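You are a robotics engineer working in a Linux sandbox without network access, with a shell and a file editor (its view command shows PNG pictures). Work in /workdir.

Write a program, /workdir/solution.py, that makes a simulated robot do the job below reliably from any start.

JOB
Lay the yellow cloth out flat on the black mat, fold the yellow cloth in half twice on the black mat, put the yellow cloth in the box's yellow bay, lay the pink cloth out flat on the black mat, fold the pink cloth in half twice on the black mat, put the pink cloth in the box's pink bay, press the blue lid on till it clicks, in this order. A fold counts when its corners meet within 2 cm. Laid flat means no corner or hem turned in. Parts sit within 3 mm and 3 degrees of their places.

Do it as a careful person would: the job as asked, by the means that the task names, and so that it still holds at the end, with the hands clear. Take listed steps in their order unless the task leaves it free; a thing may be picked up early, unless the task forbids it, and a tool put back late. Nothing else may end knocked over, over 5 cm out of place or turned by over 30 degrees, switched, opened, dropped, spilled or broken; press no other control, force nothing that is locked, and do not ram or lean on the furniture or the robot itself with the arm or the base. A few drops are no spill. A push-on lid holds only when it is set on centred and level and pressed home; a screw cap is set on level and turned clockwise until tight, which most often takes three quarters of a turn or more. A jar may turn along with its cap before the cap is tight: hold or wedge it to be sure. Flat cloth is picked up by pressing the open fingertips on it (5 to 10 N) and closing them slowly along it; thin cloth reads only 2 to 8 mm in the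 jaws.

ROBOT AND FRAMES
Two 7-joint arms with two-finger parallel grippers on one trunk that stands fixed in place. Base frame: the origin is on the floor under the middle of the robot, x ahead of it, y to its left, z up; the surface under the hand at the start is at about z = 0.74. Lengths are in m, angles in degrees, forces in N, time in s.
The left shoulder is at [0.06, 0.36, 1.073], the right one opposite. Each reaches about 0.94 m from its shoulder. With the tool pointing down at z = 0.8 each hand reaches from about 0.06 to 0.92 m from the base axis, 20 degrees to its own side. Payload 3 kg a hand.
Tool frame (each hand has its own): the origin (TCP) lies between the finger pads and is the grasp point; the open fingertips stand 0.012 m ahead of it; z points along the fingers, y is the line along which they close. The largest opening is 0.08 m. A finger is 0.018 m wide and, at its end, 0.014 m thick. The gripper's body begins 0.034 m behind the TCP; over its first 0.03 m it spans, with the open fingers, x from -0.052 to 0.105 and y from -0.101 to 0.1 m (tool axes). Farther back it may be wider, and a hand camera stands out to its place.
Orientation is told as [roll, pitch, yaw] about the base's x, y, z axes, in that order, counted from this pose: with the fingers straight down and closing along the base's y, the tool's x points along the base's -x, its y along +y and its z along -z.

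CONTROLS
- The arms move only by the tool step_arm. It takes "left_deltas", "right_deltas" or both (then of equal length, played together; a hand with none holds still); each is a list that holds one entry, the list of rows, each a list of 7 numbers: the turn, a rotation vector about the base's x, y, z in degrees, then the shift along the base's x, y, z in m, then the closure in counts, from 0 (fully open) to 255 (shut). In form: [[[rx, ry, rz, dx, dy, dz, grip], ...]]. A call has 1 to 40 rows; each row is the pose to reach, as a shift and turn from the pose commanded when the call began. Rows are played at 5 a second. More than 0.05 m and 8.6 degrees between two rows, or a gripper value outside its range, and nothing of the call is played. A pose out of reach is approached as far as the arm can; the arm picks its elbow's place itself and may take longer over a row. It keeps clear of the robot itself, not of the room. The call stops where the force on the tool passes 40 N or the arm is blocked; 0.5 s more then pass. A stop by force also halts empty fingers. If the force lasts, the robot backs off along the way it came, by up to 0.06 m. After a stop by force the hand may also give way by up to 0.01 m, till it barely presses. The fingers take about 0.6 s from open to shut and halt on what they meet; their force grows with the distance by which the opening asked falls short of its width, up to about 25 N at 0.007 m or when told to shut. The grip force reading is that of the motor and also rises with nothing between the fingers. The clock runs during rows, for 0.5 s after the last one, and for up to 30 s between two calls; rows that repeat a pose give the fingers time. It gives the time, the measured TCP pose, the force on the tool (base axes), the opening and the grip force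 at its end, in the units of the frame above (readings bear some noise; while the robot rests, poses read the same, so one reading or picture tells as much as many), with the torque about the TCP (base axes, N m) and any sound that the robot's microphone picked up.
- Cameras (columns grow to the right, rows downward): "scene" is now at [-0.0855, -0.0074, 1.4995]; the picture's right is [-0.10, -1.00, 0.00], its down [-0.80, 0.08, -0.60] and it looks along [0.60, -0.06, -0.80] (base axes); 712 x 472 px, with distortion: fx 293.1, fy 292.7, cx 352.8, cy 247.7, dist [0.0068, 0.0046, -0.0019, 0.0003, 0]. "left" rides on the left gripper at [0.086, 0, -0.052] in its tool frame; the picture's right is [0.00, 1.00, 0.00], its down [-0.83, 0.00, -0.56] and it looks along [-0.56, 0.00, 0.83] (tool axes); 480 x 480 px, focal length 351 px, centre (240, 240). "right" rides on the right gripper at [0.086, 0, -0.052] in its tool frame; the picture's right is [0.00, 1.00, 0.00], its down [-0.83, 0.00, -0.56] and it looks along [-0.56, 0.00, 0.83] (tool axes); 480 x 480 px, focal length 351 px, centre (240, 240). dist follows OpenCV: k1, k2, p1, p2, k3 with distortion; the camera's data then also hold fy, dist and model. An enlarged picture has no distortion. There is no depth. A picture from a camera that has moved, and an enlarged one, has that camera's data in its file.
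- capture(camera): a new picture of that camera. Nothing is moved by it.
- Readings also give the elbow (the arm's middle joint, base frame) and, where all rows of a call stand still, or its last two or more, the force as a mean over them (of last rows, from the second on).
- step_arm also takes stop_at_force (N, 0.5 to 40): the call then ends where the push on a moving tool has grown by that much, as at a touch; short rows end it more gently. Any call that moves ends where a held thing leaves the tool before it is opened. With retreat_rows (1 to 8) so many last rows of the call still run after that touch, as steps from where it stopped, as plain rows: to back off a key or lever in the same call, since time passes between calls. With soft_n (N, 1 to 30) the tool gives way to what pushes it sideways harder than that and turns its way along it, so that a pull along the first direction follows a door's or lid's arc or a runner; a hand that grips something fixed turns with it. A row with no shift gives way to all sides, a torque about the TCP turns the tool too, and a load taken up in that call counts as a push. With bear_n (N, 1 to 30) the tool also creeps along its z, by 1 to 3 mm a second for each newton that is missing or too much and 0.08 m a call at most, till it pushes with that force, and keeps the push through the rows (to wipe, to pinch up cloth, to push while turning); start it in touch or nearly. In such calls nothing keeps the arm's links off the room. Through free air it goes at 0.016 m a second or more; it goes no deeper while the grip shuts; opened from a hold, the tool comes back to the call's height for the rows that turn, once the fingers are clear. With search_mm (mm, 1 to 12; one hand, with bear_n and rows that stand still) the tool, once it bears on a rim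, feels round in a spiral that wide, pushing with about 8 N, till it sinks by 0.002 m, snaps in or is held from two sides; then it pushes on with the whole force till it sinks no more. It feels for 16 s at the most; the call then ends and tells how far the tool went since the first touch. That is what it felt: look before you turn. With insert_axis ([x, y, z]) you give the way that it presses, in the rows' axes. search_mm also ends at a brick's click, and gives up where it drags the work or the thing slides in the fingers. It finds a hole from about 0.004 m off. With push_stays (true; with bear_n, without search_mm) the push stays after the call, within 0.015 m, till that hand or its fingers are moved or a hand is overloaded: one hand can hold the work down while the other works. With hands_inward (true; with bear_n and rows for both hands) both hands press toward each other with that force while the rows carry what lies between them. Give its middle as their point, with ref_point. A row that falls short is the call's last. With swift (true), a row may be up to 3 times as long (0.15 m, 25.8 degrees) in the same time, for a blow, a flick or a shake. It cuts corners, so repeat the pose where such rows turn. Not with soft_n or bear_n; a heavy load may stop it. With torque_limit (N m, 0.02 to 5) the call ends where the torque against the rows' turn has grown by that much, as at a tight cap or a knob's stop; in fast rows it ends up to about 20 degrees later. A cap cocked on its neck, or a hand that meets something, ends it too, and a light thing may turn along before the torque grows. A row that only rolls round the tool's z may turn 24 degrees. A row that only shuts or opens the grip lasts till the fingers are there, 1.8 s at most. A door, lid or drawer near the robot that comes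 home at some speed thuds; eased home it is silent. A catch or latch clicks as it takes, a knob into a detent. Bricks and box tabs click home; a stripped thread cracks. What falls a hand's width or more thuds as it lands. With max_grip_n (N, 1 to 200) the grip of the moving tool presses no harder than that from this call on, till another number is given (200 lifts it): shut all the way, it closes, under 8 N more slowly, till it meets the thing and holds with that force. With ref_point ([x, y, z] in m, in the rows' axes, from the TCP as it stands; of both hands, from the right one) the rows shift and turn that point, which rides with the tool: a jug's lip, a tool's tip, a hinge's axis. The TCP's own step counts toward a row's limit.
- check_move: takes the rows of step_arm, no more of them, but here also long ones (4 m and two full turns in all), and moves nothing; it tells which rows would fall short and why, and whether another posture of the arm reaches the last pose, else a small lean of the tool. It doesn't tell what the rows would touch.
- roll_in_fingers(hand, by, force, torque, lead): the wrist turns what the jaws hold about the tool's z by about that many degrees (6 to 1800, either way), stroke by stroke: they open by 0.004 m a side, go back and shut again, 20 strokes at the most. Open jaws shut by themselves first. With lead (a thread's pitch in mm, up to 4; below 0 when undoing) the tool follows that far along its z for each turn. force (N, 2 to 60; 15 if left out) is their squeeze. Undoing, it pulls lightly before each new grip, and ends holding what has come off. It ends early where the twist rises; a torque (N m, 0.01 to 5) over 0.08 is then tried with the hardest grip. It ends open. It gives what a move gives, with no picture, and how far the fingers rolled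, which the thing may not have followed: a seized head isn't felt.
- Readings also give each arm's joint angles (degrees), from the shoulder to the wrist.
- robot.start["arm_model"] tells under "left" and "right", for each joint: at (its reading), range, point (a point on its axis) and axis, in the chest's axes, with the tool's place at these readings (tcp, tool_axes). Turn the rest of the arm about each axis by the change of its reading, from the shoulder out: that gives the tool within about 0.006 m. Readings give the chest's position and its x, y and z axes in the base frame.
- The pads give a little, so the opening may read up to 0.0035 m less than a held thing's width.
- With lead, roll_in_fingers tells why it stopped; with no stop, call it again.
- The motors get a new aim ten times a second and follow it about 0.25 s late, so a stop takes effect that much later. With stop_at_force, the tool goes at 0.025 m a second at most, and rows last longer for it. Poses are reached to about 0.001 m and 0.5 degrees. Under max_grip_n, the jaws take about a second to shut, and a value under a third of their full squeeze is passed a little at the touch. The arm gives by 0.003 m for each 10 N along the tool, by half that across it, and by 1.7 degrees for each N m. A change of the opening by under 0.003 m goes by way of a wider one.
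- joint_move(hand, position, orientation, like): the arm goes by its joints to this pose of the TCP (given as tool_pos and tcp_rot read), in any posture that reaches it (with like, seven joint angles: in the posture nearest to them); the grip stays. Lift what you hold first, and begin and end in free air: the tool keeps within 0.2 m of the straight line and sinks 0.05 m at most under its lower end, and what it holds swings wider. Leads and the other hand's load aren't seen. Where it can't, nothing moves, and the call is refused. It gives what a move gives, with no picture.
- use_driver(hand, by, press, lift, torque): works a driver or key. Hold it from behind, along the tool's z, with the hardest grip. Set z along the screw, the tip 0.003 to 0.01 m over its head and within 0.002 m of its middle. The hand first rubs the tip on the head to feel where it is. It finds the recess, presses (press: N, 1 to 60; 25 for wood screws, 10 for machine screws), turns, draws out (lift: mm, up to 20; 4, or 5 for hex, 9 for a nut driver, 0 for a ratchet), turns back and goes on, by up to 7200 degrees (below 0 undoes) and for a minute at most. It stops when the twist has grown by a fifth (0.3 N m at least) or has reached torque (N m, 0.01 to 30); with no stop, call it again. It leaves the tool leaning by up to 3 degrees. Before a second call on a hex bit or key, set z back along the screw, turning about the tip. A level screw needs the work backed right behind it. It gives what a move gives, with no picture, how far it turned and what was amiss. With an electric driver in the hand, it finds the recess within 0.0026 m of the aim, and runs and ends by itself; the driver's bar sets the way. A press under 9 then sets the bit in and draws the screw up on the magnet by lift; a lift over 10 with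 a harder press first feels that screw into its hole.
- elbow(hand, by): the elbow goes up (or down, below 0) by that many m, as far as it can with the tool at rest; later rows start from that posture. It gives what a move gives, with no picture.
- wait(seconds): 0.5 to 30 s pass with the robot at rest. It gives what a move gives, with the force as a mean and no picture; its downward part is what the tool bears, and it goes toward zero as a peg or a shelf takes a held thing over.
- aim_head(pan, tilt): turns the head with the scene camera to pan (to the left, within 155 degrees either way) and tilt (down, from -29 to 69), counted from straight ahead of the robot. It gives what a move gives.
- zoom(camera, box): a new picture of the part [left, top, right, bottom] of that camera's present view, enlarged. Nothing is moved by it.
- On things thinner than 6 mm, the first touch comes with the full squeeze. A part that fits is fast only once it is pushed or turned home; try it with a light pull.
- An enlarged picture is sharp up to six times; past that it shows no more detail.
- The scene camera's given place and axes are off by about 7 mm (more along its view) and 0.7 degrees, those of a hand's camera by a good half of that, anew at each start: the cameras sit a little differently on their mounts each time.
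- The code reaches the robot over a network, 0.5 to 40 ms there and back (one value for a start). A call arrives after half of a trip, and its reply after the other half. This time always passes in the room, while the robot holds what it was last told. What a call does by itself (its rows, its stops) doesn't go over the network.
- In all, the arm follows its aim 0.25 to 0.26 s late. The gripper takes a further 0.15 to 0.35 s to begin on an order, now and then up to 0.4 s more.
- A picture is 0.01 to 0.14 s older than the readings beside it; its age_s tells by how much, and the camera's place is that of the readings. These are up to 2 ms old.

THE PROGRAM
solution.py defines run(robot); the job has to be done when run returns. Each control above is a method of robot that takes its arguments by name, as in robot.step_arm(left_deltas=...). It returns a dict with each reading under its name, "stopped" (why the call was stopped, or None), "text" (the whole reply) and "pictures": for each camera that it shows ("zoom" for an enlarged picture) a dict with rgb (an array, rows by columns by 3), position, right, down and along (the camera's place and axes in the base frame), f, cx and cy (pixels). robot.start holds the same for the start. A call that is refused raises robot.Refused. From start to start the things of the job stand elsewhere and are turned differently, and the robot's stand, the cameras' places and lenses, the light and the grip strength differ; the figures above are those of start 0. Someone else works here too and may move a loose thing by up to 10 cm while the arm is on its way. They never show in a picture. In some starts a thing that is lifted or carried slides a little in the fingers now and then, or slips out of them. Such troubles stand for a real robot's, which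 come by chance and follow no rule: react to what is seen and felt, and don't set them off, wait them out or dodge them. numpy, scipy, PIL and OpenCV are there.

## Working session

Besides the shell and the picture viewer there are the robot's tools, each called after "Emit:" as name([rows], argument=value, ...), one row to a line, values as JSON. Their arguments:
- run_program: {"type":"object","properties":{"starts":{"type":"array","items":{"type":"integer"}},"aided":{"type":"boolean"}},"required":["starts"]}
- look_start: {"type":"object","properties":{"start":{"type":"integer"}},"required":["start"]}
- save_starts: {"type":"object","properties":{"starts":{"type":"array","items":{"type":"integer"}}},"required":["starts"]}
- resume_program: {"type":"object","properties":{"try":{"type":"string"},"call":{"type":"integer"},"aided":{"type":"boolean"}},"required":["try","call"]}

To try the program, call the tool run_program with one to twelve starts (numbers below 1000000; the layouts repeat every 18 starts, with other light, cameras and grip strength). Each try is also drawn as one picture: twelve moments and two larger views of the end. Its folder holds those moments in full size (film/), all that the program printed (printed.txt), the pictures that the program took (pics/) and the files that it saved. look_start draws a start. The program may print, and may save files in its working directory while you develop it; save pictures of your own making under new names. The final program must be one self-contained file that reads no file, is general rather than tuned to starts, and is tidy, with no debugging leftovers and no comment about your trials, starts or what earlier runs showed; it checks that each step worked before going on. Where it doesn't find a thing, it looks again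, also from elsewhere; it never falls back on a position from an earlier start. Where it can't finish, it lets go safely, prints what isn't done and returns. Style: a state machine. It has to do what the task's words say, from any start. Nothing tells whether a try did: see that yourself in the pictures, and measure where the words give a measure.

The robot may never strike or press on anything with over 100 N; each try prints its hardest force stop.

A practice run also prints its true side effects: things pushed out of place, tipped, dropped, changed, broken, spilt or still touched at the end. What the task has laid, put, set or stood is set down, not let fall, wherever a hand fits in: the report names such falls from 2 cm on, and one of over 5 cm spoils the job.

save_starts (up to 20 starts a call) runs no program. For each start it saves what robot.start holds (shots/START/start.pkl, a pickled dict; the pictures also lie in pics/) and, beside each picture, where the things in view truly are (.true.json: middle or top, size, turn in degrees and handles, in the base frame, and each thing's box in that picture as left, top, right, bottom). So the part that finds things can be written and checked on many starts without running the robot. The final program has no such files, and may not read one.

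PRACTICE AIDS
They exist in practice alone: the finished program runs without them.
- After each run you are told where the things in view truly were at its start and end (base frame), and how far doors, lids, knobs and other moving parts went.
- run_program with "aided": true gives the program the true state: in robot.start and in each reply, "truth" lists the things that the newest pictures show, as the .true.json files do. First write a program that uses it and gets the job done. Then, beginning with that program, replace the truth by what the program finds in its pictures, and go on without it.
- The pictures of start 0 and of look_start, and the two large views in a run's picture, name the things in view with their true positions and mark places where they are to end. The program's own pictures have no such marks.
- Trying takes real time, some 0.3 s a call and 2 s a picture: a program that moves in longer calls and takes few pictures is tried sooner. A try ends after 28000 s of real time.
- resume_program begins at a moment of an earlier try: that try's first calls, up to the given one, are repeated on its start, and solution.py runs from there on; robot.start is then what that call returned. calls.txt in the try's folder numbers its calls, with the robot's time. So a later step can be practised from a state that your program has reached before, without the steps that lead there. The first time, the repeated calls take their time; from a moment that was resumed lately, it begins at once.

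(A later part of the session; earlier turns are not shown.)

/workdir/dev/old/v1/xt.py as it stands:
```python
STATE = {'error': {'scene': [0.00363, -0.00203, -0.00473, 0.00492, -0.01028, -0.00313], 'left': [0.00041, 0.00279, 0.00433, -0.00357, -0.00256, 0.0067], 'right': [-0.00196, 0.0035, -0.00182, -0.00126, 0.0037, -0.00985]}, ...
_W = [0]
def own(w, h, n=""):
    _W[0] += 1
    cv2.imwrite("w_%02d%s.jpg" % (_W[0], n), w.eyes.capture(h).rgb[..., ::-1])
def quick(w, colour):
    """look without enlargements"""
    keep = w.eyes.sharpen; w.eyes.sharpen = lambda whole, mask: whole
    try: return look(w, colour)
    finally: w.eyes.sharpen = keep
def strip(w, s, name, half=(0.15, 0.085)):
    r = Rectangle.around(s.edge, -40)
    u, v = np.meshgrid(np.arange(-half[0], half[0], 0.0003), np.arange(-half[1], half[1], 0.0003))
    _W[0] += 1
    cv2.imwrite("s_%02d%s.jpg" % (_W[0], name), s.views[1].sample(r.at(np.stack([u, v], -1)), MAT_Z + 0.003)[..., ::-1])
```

View /workdir/dev/m.png

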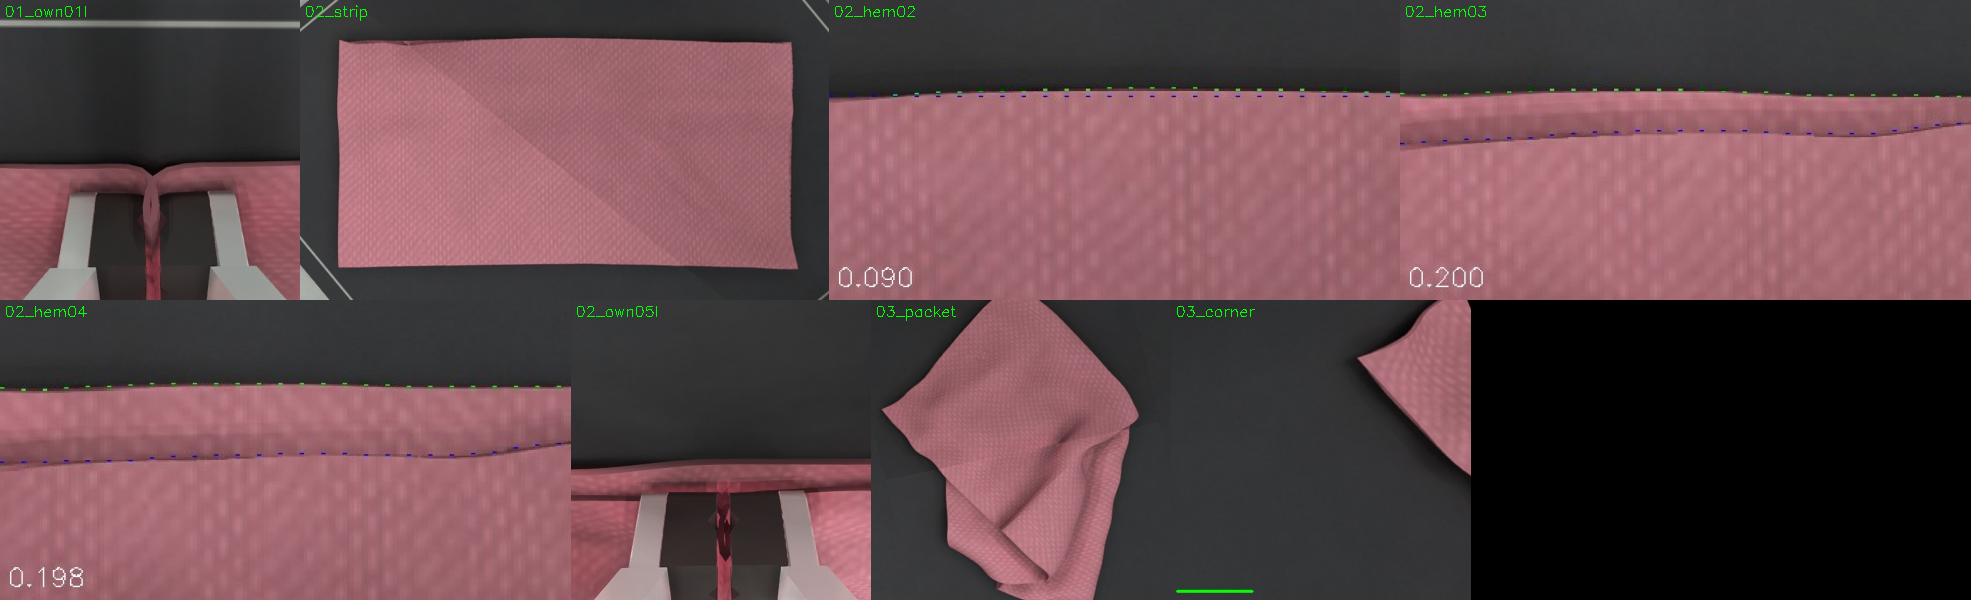

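```bash
cd /workdir/dev; ls; wc -l p*.py xt.py; cat mk.sh; cat p1_core.py
```

```text
e30.py
e31.py
e32.py
last.sh
lib.py
load.py
log.sh
m.png
mk.sh
mont.py
old
p0_dev.py
p1_core.py
p2_cloth.py
p3_box.py
p4_plan.py
p5_hands.py
p6_judge.py
p8_run.py
p9_draw.py
t1.py
xt.py
   59 p0_dev.py
  476 p1_core.py
  294 p2_cloth.py
  101 p3_box.py
  235 p4_plan.py
  462 p5_hands.py
   78 p6_judge.py
  156 p8_run.py
   22 p9_draw.py
   16 xt.py
 1899 total
#!/bin/bash
cd /workdir/dev
cat $(ls p[1-7]_*.py) p0_dev.py p9_draw.py > lib.py
if [ -n "$1" ]; then cat lib.py "$@" > ../solution.py; else cat lib.py p8_run.py > ../solution.py; fi
echo '
_run = run
def run(robot):
    try: _run(robot)
    finally: print(" " * 2500 + ".")' >> ../solution.py
python3 -m py_compile ../solution.py
"""Flatten, fold and box two cloths with a two-armed robot, then press the lid on."""
import collections
import copy
import functools
import itertools
import math

import cv2
import numpy as np
from scipy import ndimage, optimize
from scipy.spatial.transform import Rotation

HANDS = ("left", "right")
SIDE = {"left": 1.0, "right": -1.0}
SHOULDER = {"left": np.array([0.06, 0.36, 1.073]), "right": np.array([0.06, -0.36, 1.073])}
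TOOL_DOWN = np.diag([-1.0, 1.0, -1.0])
CAMERA_PLACE = np.array([0.086, 0.0, -0.052])
CAMERA_LEAN = math.atan2(0.56, 0.83)
TIP = 0.012
OPEN = 0.08
TABLE_Z = 0.74
MAT_Z = 0.742
MAT_SIZE = 0.33
CLOTH_SIZE = 0.258
BOX_SIZE = (0.35, 0.176)
RIM_Z = 0.78
FLOOR_Z = 0.744


# ---------------------------------------------------------------- geometry

def unit(v):
    v = np.asarray(v, float)
    return v / max(np.linalg.norm(v), 1e-12)


def dist(a, b):
    return float(np.linalg.norm(np.asarray(a, float) - np.asarray(b, float)))


def perp(v):
    return np.array([-v[1], v[0]])


def cross(a, b):
    return a[..., 0] * b[..., 1] - a[..., 1] * b[..., 0]


def heading(v):
    return math.degrees(math.atan2(v[1], v[0]))


def direction(degrees):
    return np.array([math.cos(math.radians(degrees)), math.sin(math.radians(degrees))])


def wrap(angle, period=360.0, about=0.0):
    """The angle, shifted by whole periods to lie nearest to `about`."""
    return (angle - about + period / 2) % period - period / 2 + about


def pose(xy, z, yaw=0.0, pitch=0.0, roll=0.0):
    """A tool pose as x, y, z, roll, pitch, yaw."""
    return np.array([xy[0], xy[1], z, roll, pitch, yaw], float)


def tool_axes(p):
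    return Rotation.from_euler("xyz", p[3:], degrees=True).as_matrix() @ TOOL_DOWN


def aimed(eye, target, yaw=0.0):
    """The tool pose that puts the hand camera at `eye`, looking at `target`."""
    d = Rotation.from_euler("z", -yaw, degrees=True).apply(unit(np.subtract(target, eye)))
    roll = math.asin(np.clip(d[1] / math.cos(CAMERA_LEAN), -1, 1))
    pitch = math.atan2(math.tan(CAMERA_LEAN), math.cos(roll)) - math.atan2(d[0], -d[2])
    p = pose(eye, eye[2], yaw, math.degrees(pitch), math.degrees(roll))
    p[:3] -= tool_axes(p) @ CAMERA_PLACE
    return p


def stretch_of_arm(hand, p):
    """Distance from the shoulder to the wrist at a tool pose; the arm is straight at 0.719 m."""
    z = tool_axes(p)[:, 2]
    flange = p[:3] - 0.207 * z
    back = SHOULDER[hand] - flange
    return dist(flange + 0.088 * unit(back - z * (back @ z)), SHOULDER[hand])


# ---------------------------------------------------------------- arms

class Mishap(Exception):
    """A step did not go as planned."""


class Arms:
    """Both arms, driven through absolute tool poses."""

    def __init__(self, robot):
        self.robot = robot
        self.reply = robot.start
        self.aim = {h: np.zeros(6) for h in HANDS}
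        self.gap = {}
        self.heard = ""
        for h in HANDS:
            self.aim[h] = self.measured(h)
            self.gap[h] = OPEN if self.width(h) > 0.07 else 0.0

    def measured(self, hand):
        p = np.array([*self.reply[hand + "_tool_pos"], *self.reply[hand + "_tcp_rot"]], float)
        p[5] = wrap(p[5], about=self.aim[hand][5])
        return p

    def force(self, hand):
        return np.array(self.reply[hand + "_contact_force"], float)

    def width(self, hand):
        return self.reply[hand + "_grip_width"]

    def _deltas(self, hand, poses, gaps):
        start = self.aim[hand]
        undo = tool_axes(start).T
        rows = []
        for p, gap in zip(poses, gaps):
            turn = Rotation.from_matrix(tool_axes(p) @ undo).as_rotvec(degrees=True)
            closure = int(round(255 * (1 - np.clip(gap / OPEN, 0, 1))))
            rows.append([*map(float, turn), *map(float, p[:3] - start[:3]), closure])
        return [rows]

    def play(self, rows, gaps=None, **options):
        """Play equally long lists of poses; False if the robot stopped short."""
        count = len(next(iter(rows.values())))
        gaps = {h: (gaps or {}).get(h, [self.gap[h]] * count) for h in rows}
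        first = 0
        while first < count:
            last = first + 1
            while (last < min(count, first + 40)
                   and all(abs(rows[h][last][5] - self.aim[h][5]) < 160 for h in rows)):
                last += 1
            deltas = {h + "_deltas": self._deltas(h, rows[h][first:last], gaps[h][first:last]) for h in rows}
            self.reply = self.robot.step_arm(**deltas, **options)
            stopped = bool(self.reply["stopped"])
            self.heard += str(self.reply.get("heard") or "")
            trace("step", self, options)  # DEV
            for h in rows:
                self.aim[h] = np.array(rows[h][last - 1], float)
                self.gap[h] = gaps[h][last - 1]
                found = self.measured(h)
                astray = dist(found[:3], self.aim[h][:3]) > 0.012 or np.abs(found - self.aim[h])[3:].max() > 4
                if stopped or astray or "bear_n" in options or "out of reach" in self.reply["text"]:
                    stopped |= astray and "out of reach" in self.reply["text"]
                    self.aim[h] = found
            if stopped:
                return False
            first = last
        return True

    def rows_through(self, ways, step, turn):
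        """Rows that lead the hands, in step with each other, through their way points."""
        rows = {h: [] for h in ways}
        at = {h: self.aim[h] for h in ways}
        for goals in zip(*ways.values()):
            goals = dict(zip(ways, goals))
            count = max(max(dist(goals[h][:3], at[h][:3]) / step, dist(goals[h][3:], at[h][3:]) / turn)
                        for h in ways)
            count = max(1, math.ceil(count))
            for h in ways:
                rows[h] += [at[h] + (goals[h] - at[h]) * (i + 1) / count for i in range(count)]
            at = goals
        return rows

    def move(self, ways, step=0.045, turn=8.0, rest=0, **options):
        ways = {h: np.atleast_2d(w) for h, w in ways.items()}
        rows = self.rows_through(ways, step, turn)
        return self.play({h: r + [r[-1]] * rest for h, r in rows.items()}, **options)

    def go(self, ways, **options):
        """A move that has to reach its end."""
        if not self.move(ways, **options):
            raise Mishap(self.reply["stopped"] or "a pose was out of reach")

    def travel(self, ways, rest=0):
        """A quick move through free air."""
        self.go(ways, step=0.085, turn=16.0, rest=rest, swift=True)

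    def shifted(self, hand, dx=0.0, dy=0.0, dz=0.0):
        return self.aim[hand] + [dx, dy, dz, 0, 0, 0]

    def set_gap(self, gaps, **options):
        return self.play({h: [self.aim[h]] for h in gaps}, {h: [g] for h, g in gaps.items()}, **options)


# ---------------------------------------------------------------- cameras

class View:
    """A picture together with its camera, corrected by the mount's calibrated error."""

    def __init__(self, camera, picture, error):
        self.camera = camera
        self.rgb = np.ascontiguousarray(picture["rgb"], np.uint8)
        self.focal = np.array([picture["f"], picture.get("fy", picture["f"])], float)
        self.centre = np.array([picture["cx"], picture["cy"]], float) - 0.5
        self.lens = np.array(picture.get("dist", np.zeros(5)), float)
        self.given_eye = np.array(picture["position"], float)
        self.given_axes = np.column_stack([picture["right"], picture["down"], picture["along"]])
        self.correct(error)

    def correct(self, error):
        self.eye = self.given_eye + self.given_axes @ error[:3]
        self.axes = self.given_axes @ Rotation.from_rotvec(error[3:]).as_matrix()

    def pixels(self, points):
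        local = (np.asarray(points, float) - self.eye) @ self.axes
        depth = np.maximum(local[..., 2], 1e-6)
        x, y = local[..., 0] / depth, local[..., 1] / depth
        if self.lens.any():
            k1, k2, p1, p2, k3 = self.lens
            r2 = np.minimum(x * x + y * y, 4.0)
            k = 1 + r2 * (k1 + r2 * (k2 + r2 * k3))
            x, y = (x * k + 2 * p1 * x * y + p2 * (r2 + 2 * x * x),
                    y * k + p1 * (r2 + 2 * y * y) + 2 * p2 * x * y)
        return np.stack([x, y], -1) * self.focal + self.centre

    def on_plane(self, pixels, z):
        """Where the rays through these pixels meet the level plane at height z."""
        flat = (np.asarray(pixels, float).reshape(-1, 2) - self.centre) / self.focal
        if self.lens.any():
            flat = cv2.undistortPoints(flat[:, None], np.eye(3), self.lens)[:, 0]
        rays = np.column_stack([flat, np.ones(len(flat))]) @ self.axes.T
        return self.eye[:2] + rays[:, :2] * ((z - self.eye[2]) / rays[:, 2:])

    def sample(self, xy, z):
        """The colours seen at an array of points on the level plane at height z."""
        points = np.concatenate([xy, np.broadcast_to(z, xy.shape[:-1])[..., None]], -1)
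        where = self.pixels(points).astype(np.float32)
        return cv2.remap(self.rgb, where[..., 0], where[..., 1], cv2.INTER_LINEAR)

    def from_above(self, grid, z, image=None):
        """The picture (or an image of its size) redrawn on a map of the level plane at height z."""
        image = self.rgb if image is None else image
        if self.lens.any():
            where = self.pixels(with_height(grid.points, z)).astype(np.float32)
            return cv2.remap(image, where[..., 0], where[..., 1], cv2.INTER_LINEAR)
        to_world = np.column_stack([[0, -grid.cell, 0], [-grid.cell, 0, 0], [*grid.origin, z] - self.eye])
        lens = np.array([[self.focal[0], 0, self.centre[0]], [0, self.focal[1], self.centre[1]], [0, 0, 1]])
        return cv2.warpPerspective(image, lens @ self.axes.T @ to_world, (grid.size, grid.size),
                                   flags=cv2.INTER_LINEAR | cv2.WARP_INVERSE_MAP)

    def raised(self, xy, z_from, z_to):
        """Points seen on one level plane, moved along their rays to another."""
        return self.eye[:2] + (xy - self.eye[:2]) * (self.eye[2] - z_to) / (self.eye[2] - z_from)


class Grid:
    """A square map of the table: rows run toward the robot, columns to its right."""

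    def __init__(self, centre, half, cell):
        self.cell = cell
        self.size = int(round(2 * half / cell))
        self.origin = np.asarray(centre[:2], float) + (self.size - 1) * cell / 2

    def points(self):
        return self.xy(np.stack(np.meshgrid(np.arange(self.size), np.arange(self.size)), -1))

    def cells(self, mask):
        return self.xy(np.argwhere(mask)[:, ::-1])

    def xy(self, pixels):
        return self.origin - np.asarray(pixels, float)[..., ::-1] * self.cell

    def pixels(self, xy):
        return ((self.origin - np.asarray(xy, float)) / self.cell)[..., ::-1]

    def read(self, image, xy):
        at = np.clip(np.round(self.pixels(xy)).astype(int), 0, self.size - 1)
        return image[at[..., 1], at[..., 0]]

    def fill(self, polygon):
        image = np.zeros((self.size, self.size), np.uint8)
        cv2.fillPoly(image, [np.round(self.pixels(polygon) * 8).astype(np.int32)], 1, shift=3)
        return image > 0


class Eyes:
    """The three cameras and what is known of their mounting errors."""

    def __init__(self, robot):
        self.robot = robot
        self.error = {camera: np.zeros(6) for camera in ("scene", *HANDS)}

    def capture(self, camera):
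        picture = self.robot.capture(camera=camera)["pictures"][camera]
        return View(camera, picture, self.error[camera])

    def zoom(self, camera, box):
        picture = self.robot.zoom(camera=camera, box=[float(b) for b in box])["pictures"]["zoom"]
        return View(camera, picture, self.error[camera])

    def zoom_on(self, whole, points):
        """An enlarged picture of the part of the view `whole` that holds these points."""
        height, width = whole.rgb.shape[:2]
        pixels = whole.pixels(points)
        low, high = pixels.min(0), pixels.max(0)
        scale = float(np.clip(max((high - low) / [width, height]), 1 / 6, 1.0))
        size = np.array([width, height]) * scale
        corner = np.clip((low + high - size) / 2, 0, [width, height] - size)
        return self.zoom(whole.camera, [*corner, *(corner + size)])

    def sharpen(self, whole, mask, factor=3):
        """A hand camera's view at a finer scale, pieced together from enlargements of the masked part."""
        fine = copy.copy(whole)
        fine.rgb = cv2.resize(whole.rgb, None, fx=factor, fy=factor, interpolation=cv2.INTER_CUBIC)
        fine.focal, fine.centre = whole.focal * factor, (whole.centre + 0.5) * factor - 0.5
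        size = len(mask) // factor
        wanted = cv2.dilate(mask.astype(np.uint8), disc(4)) > 0
        starts = []
        for used in (np.flatnonzero(wanted.any(0)), np.flatnonzero(wanted.any(1))):
            low, span = used[0], used[-1] + 1 - used[0]
            count = math.ceil(span / size)
            row = low + (span - count * size) // 2 + size * np.arange(count)
            starts.append(np.clip(row, 0, len(mask) - size))
        for left, top in itertools.product(*starts):
            if mask[top:top + size, left:left + size].any():
                tile = self.zoom(whole.camera, [left, top, left + size, top + size])
                target = fine.rgb[top * factor:(top + size) * factor, left * factor:(left + size) * factor]
                piece = cv2.resize(tile.rgb, target.shape[1::-1]).astype(np.float32)
                target[:] = np.clip(piece * (target.mean((0, 1)) / piece.mean((0, 1))), 0, 255)
        return fine


class Rectangle:
    """A level rectangle: its middle, the heading of its first axis and its two side lengths."""

    def __init__(self, centre, yaw, size):
        self.centre = np.array(centre, float)
        self.yaw = float(yaw)
        self.size = np.array(size, float)

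    @property
    def axes(self):
        return np.array([direction(self.yaw), direction(self.yaw + 90)])

    def at(self, local):
        return self.centre + np.asarray(local, float) @ self.axes

    def local(self, xy):
        return (np.asarray(xy, float) - self.centre) @ self.axes.T

    def corners(self, grow=0.0):
        return self.at(np.array([[1, 1], [-1, 1], [-1, -1], [1, -1]]) * (self.size / 2 + grow))

    def outside(self, xy):
        """How far points lie outside (below 0: inside) the rectangle."""
        return (np.abs(self.local(xy)) - self.size / 2).max(-1)

    @staticmethod
    def around(points, yaw_near=0.0):
        """The smallest rectangle round the points, its first axis within 45 degrees of yaw_near."""
        angle = cv2.minAreaRect((np.asarray(points) * 1000).astype(np.float32))[2]
        box = Rectangle((0, 0), wrap(angle, 90, yaw_near), (0, 0))
        local = box.local(points)
        low, high = local.min(0), local.max(0)
        return Rectangle(box.at((low + high) / 2), box.yaw, high - low)


def with_height(xy, z):
    xy = np.asarray(xy, float)
    return np.concatenate([xy, np.full(xy.shape[:-1] + (1,), z)], -1)


def disc(radius):
    return cv2.getStructuringElement(cv2.MORPH_ELLIPSE, (2 * radius + 1, 2 * radius + 1))


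def opened(mask, radius):
    return cv2.morphologyEx(mask.astype(np.uint8), cv2.MORPH_OPEN, disc(radius)) > 0


def closed(mask, radius):
    return cv2.morphologyEx(mask.astype(np.uint8), cv2.MORPH_CLOSE, disc(radius)) > 0


def blobs(mask, least=1):
    """The connected parts of a mask with at least so many pixels, the largest first."""
    count, labels, stats, _ = cv2.connectedComponentsWithStats(mask.astype(np.uint8))
    order = sorted(range(1, count), key=lambda i: -stats[i, cv2.CC_STAT_AREA])
    return [labels == i for i in order if stats[i, cv2.CC_STAT_AREA] >= least]


def colour_mask(rgb, colour, fullness=1.0):
    hsv = cv2.cvtColor(cv2.GaussianBlur(rgb, (3, 3), 0), cv2.COLOR_RGB2HSV).astype(int)
    hue, saturation, value = hsv[..., 0] * 2, hsv[..., 1], hsv[..., 2]
    if colour == "yellow":
        return (hue > 32) & (hue < 72) & (saturation > 115 * fullness) & (value > 35)
    return ((hue > 310) | (hue < 12)) & (saturation > 62 * fullness) & (value > 45)


# ---------------------------------------------------------------- the mat and the calibration

def spot_mat(view):
    """The dark square on the table, or None."""
    grid = Grid((0.6, 0.0), 0.55, 0.003)
    rgb = view.from_above(grid, MAT_Z)
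    value = rgb.max(2).astype(float)
    side = int(MAT_SIZE / grid.cell)
    inner = ndimage.uniform_filter(value, int(side * 0.85))
    rough = np.sqrt(np.maximum(ndimage.uniform_filter(value ** 2, int(side * 0.85)) - inner ** 2, 0))
    ring = (ndimage.uniform_filter(value, side + 16) * (side + 16) ** 2
            - ndimage.uniform_filter(value, side) * side ** 2) / ((side + 16) ** 2 - side ** 2)
    score = (ring - inner - rough) / (ring + 20)
    row, column = np.unravel_index(np.argmax(score), score.shape)
    dark = opened(closed(value < (inner[row, column] + ring[row, column]) / 2, 1), 4)
    for blob in blobs(dark, side * side // 2):
        if blob[row, column]:
            mat = Rectangle.around(grid.points[blob])
            if np.abs(mat.size - MAT_SIZE).max() < 0.03:
                return Rectangle(mat.centre, mat.yaw, (MAT_SIZE, MAT_SIZE))
    return None


def border_line_pixels(view, line, reach):
    """Pixels on the light line printed along the mat's edge, with the side that each belongs to."""
    found, sides = [], []
    offsets = np.arange(-reach, reach, 0.00025)
    along = np.linspace(-0.9, 0.9, 25) * line.size[0] / 2
    dark = np.percentile(view.sample(Grid(line.centre, 0.14, 0.01).points, MAT_Z).min(2), 25)
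    for side in range(4):
        out = direction(line.yaw + 90 * side)
        points = (line.centre + out * (line.size[0] / 2 + offsets)[None, :, None]
                  + perp(out) * along[:, None, None])
        profiles = np.mean([view.sample(points + perp(out) * s, MAT_Z).astype(float).min(2)
                            for s in (-0.002, 0.0, 0.002)], 0)
        profiles = ndimage.gaussian_filter1d(profiles, 2.0, axis=1)
        flanks = np.maximum(profiles[:, :-32], profiles[:, 32:])
        ridge = (profiles[:, 16:-16] - flanks) * (flanks < 1.3 * dark + 10)
        for profile, strength, row in zip(profiles, ridge, points):
            k = int(np.argmax(strength)) + 16
            ground = max(profile[k - 16], profile[k + 16])
            if strength.max() > 0.25 * ground + 6:
                weight = np.maximum(profile[k - 12:k + 13] - (profile[k] + ground) / 2, 0)
                found.append(weight @ row[k - 12:k + 13] / weight.sum())
                sides.append(side)
    return view.pixels(with_height(np.reshape(found, (-1, 2)), MAT_Z)), np.array(sides, int)


def calibrate(eyes, views, mat):
    """Fit the cameras' mounting errors and the mat's place to its printed line in several views."""
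    cameras = list(eyes.error)
    spread = np.concatenate([[0.007] * 3 + [0.012] * 3 if c == "scene" else [0.004] * 3 + [0.007] * 3
                             for c in cameras])

    def unpack(x):
        for view in views:
            k = 4 + 6 * cameras.index(view.camera)
            view.correct(x[k:k + 6])
        return Rectangle(x[:2], math.degrees(x[2]), (x[3], x[3]))

    def misfit(x, seen):
        line = unpack(x)
        outward = np.array([direction(line.yaw + 90 * side) for side in range(4)])
        parts = [(((view.on_plane(pixels, MAT_Z) - line.centre) * outward[sides]).sum(1) - x[3] / 2) / 0.001
                 for view, (pixels, sides) in zip(views, seen) if len(sides)]
        return np.concatenate(parts + [x[4:] / spread])

    x = np.concatenate([mat.centre, [math.radians(mat.yaw), MAT_SIZE - 0.02], *eyes.error.values()])
    for reach in (0.055, 0.010):
        line = unpack(x)
        seen = [border_line_pixels(view, line, reach) for view in views]
        if sum(len(sides) for _, sides in seen) < 40 * len(views):
            return None
        x = optimize.least_squares(misfit, x, args=(seen,), loss="soft_l1", x_scale=0.001).x
    trace("calib", x, misfit(x, seen), [len(s) for _, s in seen])  # DEV
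    line = unpack(x)
    for i, camera in enumerate(cameras):
        eyes.error[camera] = x[4 + 6 * i:10 + 6 * i]
    return Rectangle(line.centre, line.yaw, (MAT_SIZE, MAT_SIZE))
```

```bash
cd /workdir/dev; cat p2_cloth.py
```

```text
# ---------------------------------------------------------------- seeing a cloth

WEAVE_PERIOD = 0.0033
PINCH_GAP = 0.044
STRADDLE_GAP = 0.056


def cloth_mask(view, colour, cell):
    """The cloth in a picture whose pixels are `cell` wide; thin marks of its colour are left out."""
    mask = colour_mask(view.rgb, colour)
    cores = blobs(opened(mask, max(2, round(0.011 / cell))))
    if not cores:
        return None
    chroma = np.ptp(cv2.GaussianBlur(view.rgb, (3, 3), 0), axis=2)
    reach = max(2, round(0.002 / cell))
    rim = cv2.erode(mask.astype(np.uint8), disc(reach)) == 0
    mask &= ~(rim & (chroma < 0.45 * cv2.dilate(chroma, disc(reach))))
    return max(blobs(opened(mask, 1), cores[0].sum() // 2) or cores, key=lambda blob: (blob & cores[0]).sum())


def spot_cloth(view, colour):
    """Roughly where a cloth lies, or None."""
    grid = Grid((0.55, 0.05), 0.6, 0.003)
    found = blobs(opened(colour_mask(view.from_above(grid, TABLE_Z + 0.012), colour), 4), 400)
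    return grid.cells(found[0]).mean(0) if found else None


def outline(mask, grid, spacing=0.001):
    """The mask's outer edge as evenly spaced points, anticlockwise seen from above."""
    edge = max(cv2.findContours(mask.astype(np.uint8), cv2.RETR_EXTERNAL, cv2.CHAIN_APPROX_NONE)[0], key=len)
    points = ndimage.gaussian_filter1d(grid.xy(edge[:, 0]), 1.0, axis=0, mode="wrap")
    if cross(points, np.roll(points, -1, 0)).sum() < 0:
        points = points[::-1]
    points = np.vstack([points, points[:1]])
    length = np.concatenate([[0], np.cumsum(np.linalg.norm(np.diff(points, axis=0), axis=1))])
    at = np.arange(0, length[-1], spacing)
    return np.column_stack([np.interp(at, length, points[:, k]) for k in range(2)])


def inner_angles(points, arm):
    """The angle inside an anticlockwise outline at each point, between chords `arm` points long."""
    ahead, behind = np.roll(points, -arm, 0) - points, np.roll(points, arm, 0) - points
    return np.degrees(np.arctan2(cross(ahead, behind), (ahead * behind).sum(1))) % 360


def fit_line(points):
    """Middle, direction (from first to last point) and scatter of the best line through the points."""
    middle = points.mean(0)
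    _, spread, axes = np.linalg.svd(points - middle, full_matrices=False)
    return middle, axes[0] * np.sign(axes[0] @ (points[-1] - points[0])), spread[1] / math.sqrt(len(points))


def weave_field(grey, core, cell):
    """The threads' direction at every second pixel of a map, as a complex number of four times its heading."""
    mean = cv2.GaussianBlur(grey * core, (0, 0), 3) / (cv2.GaussianBlur(core, (0, 0), 3) + 1e-6)
    fine = np.clip(grey - mean, -0.06, 0.06) * core
    x = np.arange(-16, 17) * cell
    bell = np.exp(-0.5 * (x / 0.003) ** 2)
    total, moment = 1e-12, 0.0
    for angle in np.radians(np.arange(0, 180, 15)):
        down, right = (bell * np.exp(2j * np.pi * x * c / WEAVE_PERIOD) for c in (np.cos(angle), np.sin(angle)))
        rr, ii, ri, ir = (cv2.sepFilter2D(fine, -1, a, b)[::2, ::2] for a, b in (
            (right.real, down.real), (right.imag, down.imag), (right.real, down.imag), (right.imag, down.real)))
        power = cv2.GaussianBlur((rr - ii) ** 2 + (ri + ir) ** 2, (0, 0), 3) ** 2
        total, moment = total + power, moment - power * np.exp(4j * angle)
    return moment / total


class Rim:
    """The cloth's outline in one view. Hems run with the weave and stay bright; folds are shaded."""

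    HEIGHT = 0.005

    def __init__(self, view, mask, grid):
        z = MAT_Z + self.HEIGHT
        self.view = view
        self.inside = view.from_above(grid, z, mask) > 127
        self.grey = np.log(view.from_above(grid, z).astype(np.float32).sum(2) + 10)
        self.depth = cv2.distanceTransform(self.inside.astype(np.uint8), cv2.DIST_L2, 3) * grid.cell
        self.field = weave_field(self.grey, (self.depth > 0.0013).astype(np.float32), grid.cell)
        self.points = outline(self.inside, grid)
        self.sharpness = inner_angles(self.points, 5)
        tangent = np.roll(self.points, -6, 0) - np.roll(self.points, 6, 0)
        self.course = np.arctan2(tangent[:, 1], tangent[:, 0])
        inward = np.column_stack([-np.sin(self.course), np.cos(self.course)])
        at = np.clip(grid.pixels(self.points + 0.005 * inward), 0, grid.size - 1).astype(int) // 2
        self.weave = self.field[at[:, 1], at[:, 0]]
        deep, shallow = (np.mean([grid.read(self.grey, self.points + d * inward) for d in depths], 0)
                         for depths in ((0.006, 0.007, 0.008, 0.009), (0.0013, 0.0018, 0.0023)))
        self.shade = np.clip((ndimage.gaussian_filter1d(deep - shallow, 3, mode="wrap") - 0.02) / 0.08, 0, 1)

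    def index_of(self, tip):
        seen = self.view.raised(tip.xy, MAT_Z + tip.height, MAT_Z + self.HEIGHT)
        return int(np.argmin(np.linalg.norm(self.points - seen, axis=1) * 12000 + self.sharpness))

    def agreement(self, part, course):
        """1 where the weave runs along the course, -1 where it runs on the bias."""
        return float((self.weave[part] * np.exp(-4j * course)).real.mean())

    def corner_signs(self, tip):
        """Angle and bluntness of a tip, and the lesser agreement and greater shade of its two edges."""
        k = self.index_of(tip)
        arms = [(k + sense * np.arange(26)) % len(self.points) for sense in (1, -1)]
        ahead, behind = (heading(fit_line(self.points[arm[2:]])[1]) for arm in arms)
        (first, u, _), (second, v, _) = (fit_line(self.points[arm[3:13]]) for arm in arms)
        bluntness = 0.005
        if abs(cross(u, v)) > 0.2:
            meeting = first + u * cross(second - first, v) / cross(u, v)
            bluntness = min(np.linalg.norm(self.points - meeting, axis=1).min(), bluntness)
        agreement = min(self.agreement(arm[6:], math.radians(c)) for arm, c in zip(arms, (ahead, behind)))
        return (behind - ahead) % 360, bluntness, agreement, max(self.shade[arm[9:]].mean() for arm in arms)

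    def edge_signs(self, a, b):
        """Length, agreement with the weave, shade and bulge of the outline from tip a anticlockwise to tip b."""
        first, last = self.index_of(a), self.index_of(b)
        part = (first + np.arange(max((last - first) % len(self.points), 40))) % len(self.points)
        chord = unit(b.xy - a.xy)
        bulge = np.abs(cross(chord, self.points[part] - self.points[first])).max()
        length = np.linalg.norm(np.diff(self.points[np.append(part[::20], last)], axis=0), axis=1).sum()
        part = part[15:-15]
        return (length, self.agreement(part, math.radians(heading(chord))), self.agreement(part, self.course[part]),
                self.shade[part].mean(), bulge)


class Tip:
    """A point where the cloth's outline juts out: a real corner, or merely the end of a fold."""

    def __init__(self, xy, height):
        self.xy, self.height = xy, height
        self.out = None
        self.belief = 0.0


class Grip:
    """A place to pinch: the fingertips either press on the cloth or stand on both sides of it."""

    def __init__(self, xy, yaw=0.0, cost=0.0, pressed=True):
        self.xy, self.yaw, self.cost, self.pressed = xy, yaw, cost, pressed
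        self.gap = PINCH_GAP if pressed else STRADDLE_GAP


class Sight:
    """A cloth as two views from different places show it."""

    def __init__(self, views, colour):
        self.views, self.colour = views, colour
        self.masks, seen = [], []
        for view in views:
            mask = cloth_mask(view, colour, (view.eye[2] - MAT_Z) / view.focal[0])
            self.masks.append(mask.astype(np.uint8) * 255)
            seen.append(view.on_plane(np.argwhere(mask)[::50, ::-1], MAT_Z))
        low, high = np.vstack(seen).min(0), np.vstack(seen).max(0)
        self.grid = Grid((low + high) / 2, min(max(high - low) / 2, 0.35) + 0.02, 0.0005)
        self.cover = np.any([self.slice(self.grid, h) for h in (0.001, 0.004, 0.008, 0.012, 0.017, 0.023)], 0)
        self.footprint = self.slice(self.grid, 0.002)
        self.area = self.footprint.sum() * self.grid.cell ** 2
        self.cells = self.grid.cells(self.cover)[::7]
        self.centre = self.cells.mean(0)

    def slice(self, grid, height):
        """Where both views allow cloth at this height over the mat."""
        first, second = (v.from_above(grid, MAT_Z + height, m) > 127 for v, m in zip(self.views, self.masks))
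        return first & second

    def clutter(self):
        """Points on the other coloured things that lie near the cloth."""
        grid = Grid(self.centre, 0.26, 0.004)
        foreign = True
        for view, mask in zip(self.views, self.masks):
            rgb = view.from_above(grid, MAT_Z + 0.005)
            coloured = np.ptp(rgb, axis=2) > np.maximum(0.28 * rgb.max(2), 30)
            foreign = foreign & coloured & (view.from_above(grid, MAT_Z + 0.005, mask) == 0)
        return grid.cells(opened(foreign, 3))

    def locate(self, view, xy):
        """The tip that one view shows at xy, at the height where it best fits the other view."""
        heights = np.arange(0.0, 0.05, 0.0007)
        places = [view.raised(xy, MAT_Z + Rim.HEIGHT, MAT_Z + height) for height in heights]
        misfits = []
        for place, height in zip(places, heights):
            grid = Grid(place, 0.007, 0.0005)
            first, second = (v.from_above(grid, MAT_Z + height, m) for v, m in zip(self.views, self.masks))
            misfits.append(cv2.absdiff(first, second).mean() / 255 + 0.5 * height)
        best = int(np.argmin(misfits))
        return Tip(places[best], heights[best])

    def rims(self):
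        return [Rim(view, mask, self.grid) for view, mask in zip(self.views, self.masks)]

    def tips(self):
        found = []
        for rim in self.rims:
            fine = (rim.sharpness + inner_angles(rim.points, 14)) / 2
            for angles, apart in ((fine, 0.015), (inner_angles(rim.points, 30), 0.03)):
                peaks = (angles == ndimage.minimum_filter1d(angles, 21, mode="wrap")) & (angles < 150)
                found += [(apart, angles[k], rim.view, rim.points[k]) for k in np.flatnonzero(peaks)]
        tips = []
        for apart, _, view, xy in sorted(found, key=lambda f: f[:2]):
            tip = self.locate(view, xy)
            near = self.cells[np.linalg.norm(self.cells - tip.xy, axis=1) < 0.03]
            if len(near) and all(dist(tip.xy, other.xy) > apart for other in tips):
                tip.out = unit(tip.xy - near.mean(0))
                tip.belief = corner_belief(*np.mean([rim.corner_signs(tip) for rim in self.rims], 0))
                tips.append(tip)
        return tips

    def grip_at(self, tip, yaw):
        """The best place near a tip for a hand with this yaw, or None."""
        along, across = np.meshgrid(*[np.arange(-100, 101) * 0.001] * 2)
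        points = tip.xy + along[..., None] * direction(yaw) + across[..., None] * direction(yaw + 90)
        cloth = self.grid.read(self.cover, points).astype(np.float32)
        reach = np.hypot(along, across)

        def under_fingers(gap, grow):
            share = cv2.blur(cloth, (19 + 2 * grow, 15 + 2 * grow))
            return [np.roll(share, sense * round(gap * 500 + 7), 0) for sense in (1, -1)]

        support = np.minimum(*under_fingers(PINCH_GAP, 0))
        pressing = np.where(support > 0.55, reach / 0.03 + 0.4 - 1.2 * np.minimum(support, 0.75), 9.0)
        between = cv2.blur(cloth, (19, round(STRADDLE_GAP * 1000))) * STRADDLE_GAP
        free = (np.maximum(*under_fingers(STRADDLE_GAP, 2)) < 0.01) & (between > 0.009)
        offset = np.linalg.norm(points - tip.xy + 0.02 * tip.out, axis=2)
        straddling = np.where(free, 0.6 + offset / 0.012 + abs(cross(direction(yaw), tip.out)), 9.0)
        costs = np.minimum(pressing, straddling)
        best = np.unravel_index(np.argmin(costs), costs.shape)
        if costs[best] > 1.6:
            return None
        return Grip(points[best], yaw, float(costs[best]), bool(pressing[best] <= straddling[best]))

    def rectangle(self):
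        return Rectangle.around(self.edge)

    def edge(self):
        return outline(self.footprint, self.grid)

    def corners_by(self, yaw):
        """The tips at the outline's corners, anticlockwise from the far left of one who faces `yaw`."""
        return [min(self.tips, key=lambda tip: dist(tip.xy, c)) for c in Rectangle.around(self.edge, yaw).corners()]

    def side_middles(self, yaw):
        """The middles of the outline's left and right side, for one who faces `yaw`."""
        corners = [tip.xy for tip in self.corners_by(yaw)]
        middles = []
        for a, b in (corners[:2], corners[2:]):
            offsets, along = self.edge - (a + b) / 2, unit(b - a)
            middles.append(self.edge[np.argmin(5 * np.abs(offsets @ along) + np.abs(cross(along, offsets)))])
        return middles

    def edges(self):
        """Pairs of tips, anticlockwise, each with how much it looks like a whole hem."""
        for a, b in itertools.permutations(self.tips, 2):
            if 0.11 < dist(a.xy, b.xy) < 0.3:
                signs = np.mean([rim.edge_signs(a, b) for rim in self.rims], 0)
                yield hem_belief(*signs) * (0.6 + 0.4 * a.belief) * (0.6 + 0.4 * b.belief), a, b


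def bared_hem(view, colour, hem, inward):
    """The middle of a strip's open side near `hem`, and how far the lower layer shows there beyond the upper."""
    depths, places = np.arange(-0.012, 0.03, 0.0002), np.arange(-0.04, 0.04, 0.0005)
    rgb = view.sample(hem + places[:, None, None] * perp(inward) + depths[None, :, None] * inward, MAT_Z + 0.002)
    cloth = colour_mask(rgb, colour)
    edge = ndimage.median_filter(np.argmax(ndimage.uniform_filter1d(cloth * 1.0, 5, axis=1) > 0.5, axis=1), 9)
    grey = ndimage.gaussian_filter(np.log(rgb.sum(2) + 10.0), (1.5, 0.8))
    dip = np.roll(grey, -4, 1) - grey - 0.4 * np.maximum(grey - np.roll(grey, 3, 1), 0)
    beyond = np.arange(len(depths)) - edge[:, None]
    gain = np.where((beyond > 6) & (beyond < 125), np.clip(dip, -0.1, 0.2), np.where(beyond >= 0, 0.09, -1.0))
    totals = [gain[0]]
    for row in gain[1:]:
        totals.append(row + np.maximum(totals[-1], ndimage.maximum_filter1d(totals[-1], 3) - 0.03))
    line = [int(np.argmax(totals[-1]))]
    for total in totals[-2::-1]:
        k = line[-1]
        line.append(max((k, max(k - 1, 0), min(k + 1, len(total) - 1)), key=lambda j: total[j] - 0.03 * (j != k)))
    line = np.array(line[::-1])
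    trace("hem", rgb, edge, line, gain[np.arange(len(line)), line].mean())  # DEV
    under_fingers = np.abs(np.abs(places) - 0.018) < 0.008
    return hem + inward * depths[edge][under_fingers].mean(), (line - edge)[under_fingers].mean() * 0.0002


def corner_belief(angle, bluntness, agreement, shade):
    score = 0.5 - max(abs(angle - 90) - 8, 0) / 12 - (bluntness - 0.001) / 0.0007 + 2.5 * agreement - 2.0 * shade
    return 1 / (1 + math.exp(-score))


def hem_belief(length, along_chord, along_rim, shade, bulge):
    return float(np.interp(length, [0.10, 0.15, 0.23, 0.275, 0.32], [0.2, 0.55, 1.0, 1.0, 0.0])
                 * np.interp(0.6 * along_chord + 0.4 * along_rim, [-0.5, 0.0, 0.8], [0.0, 0.3, 1.0])
                 * (1 - 0.5 * shade) * np.interp(bulge, [0.02, 0.07], [1.0, 0.0]))
```

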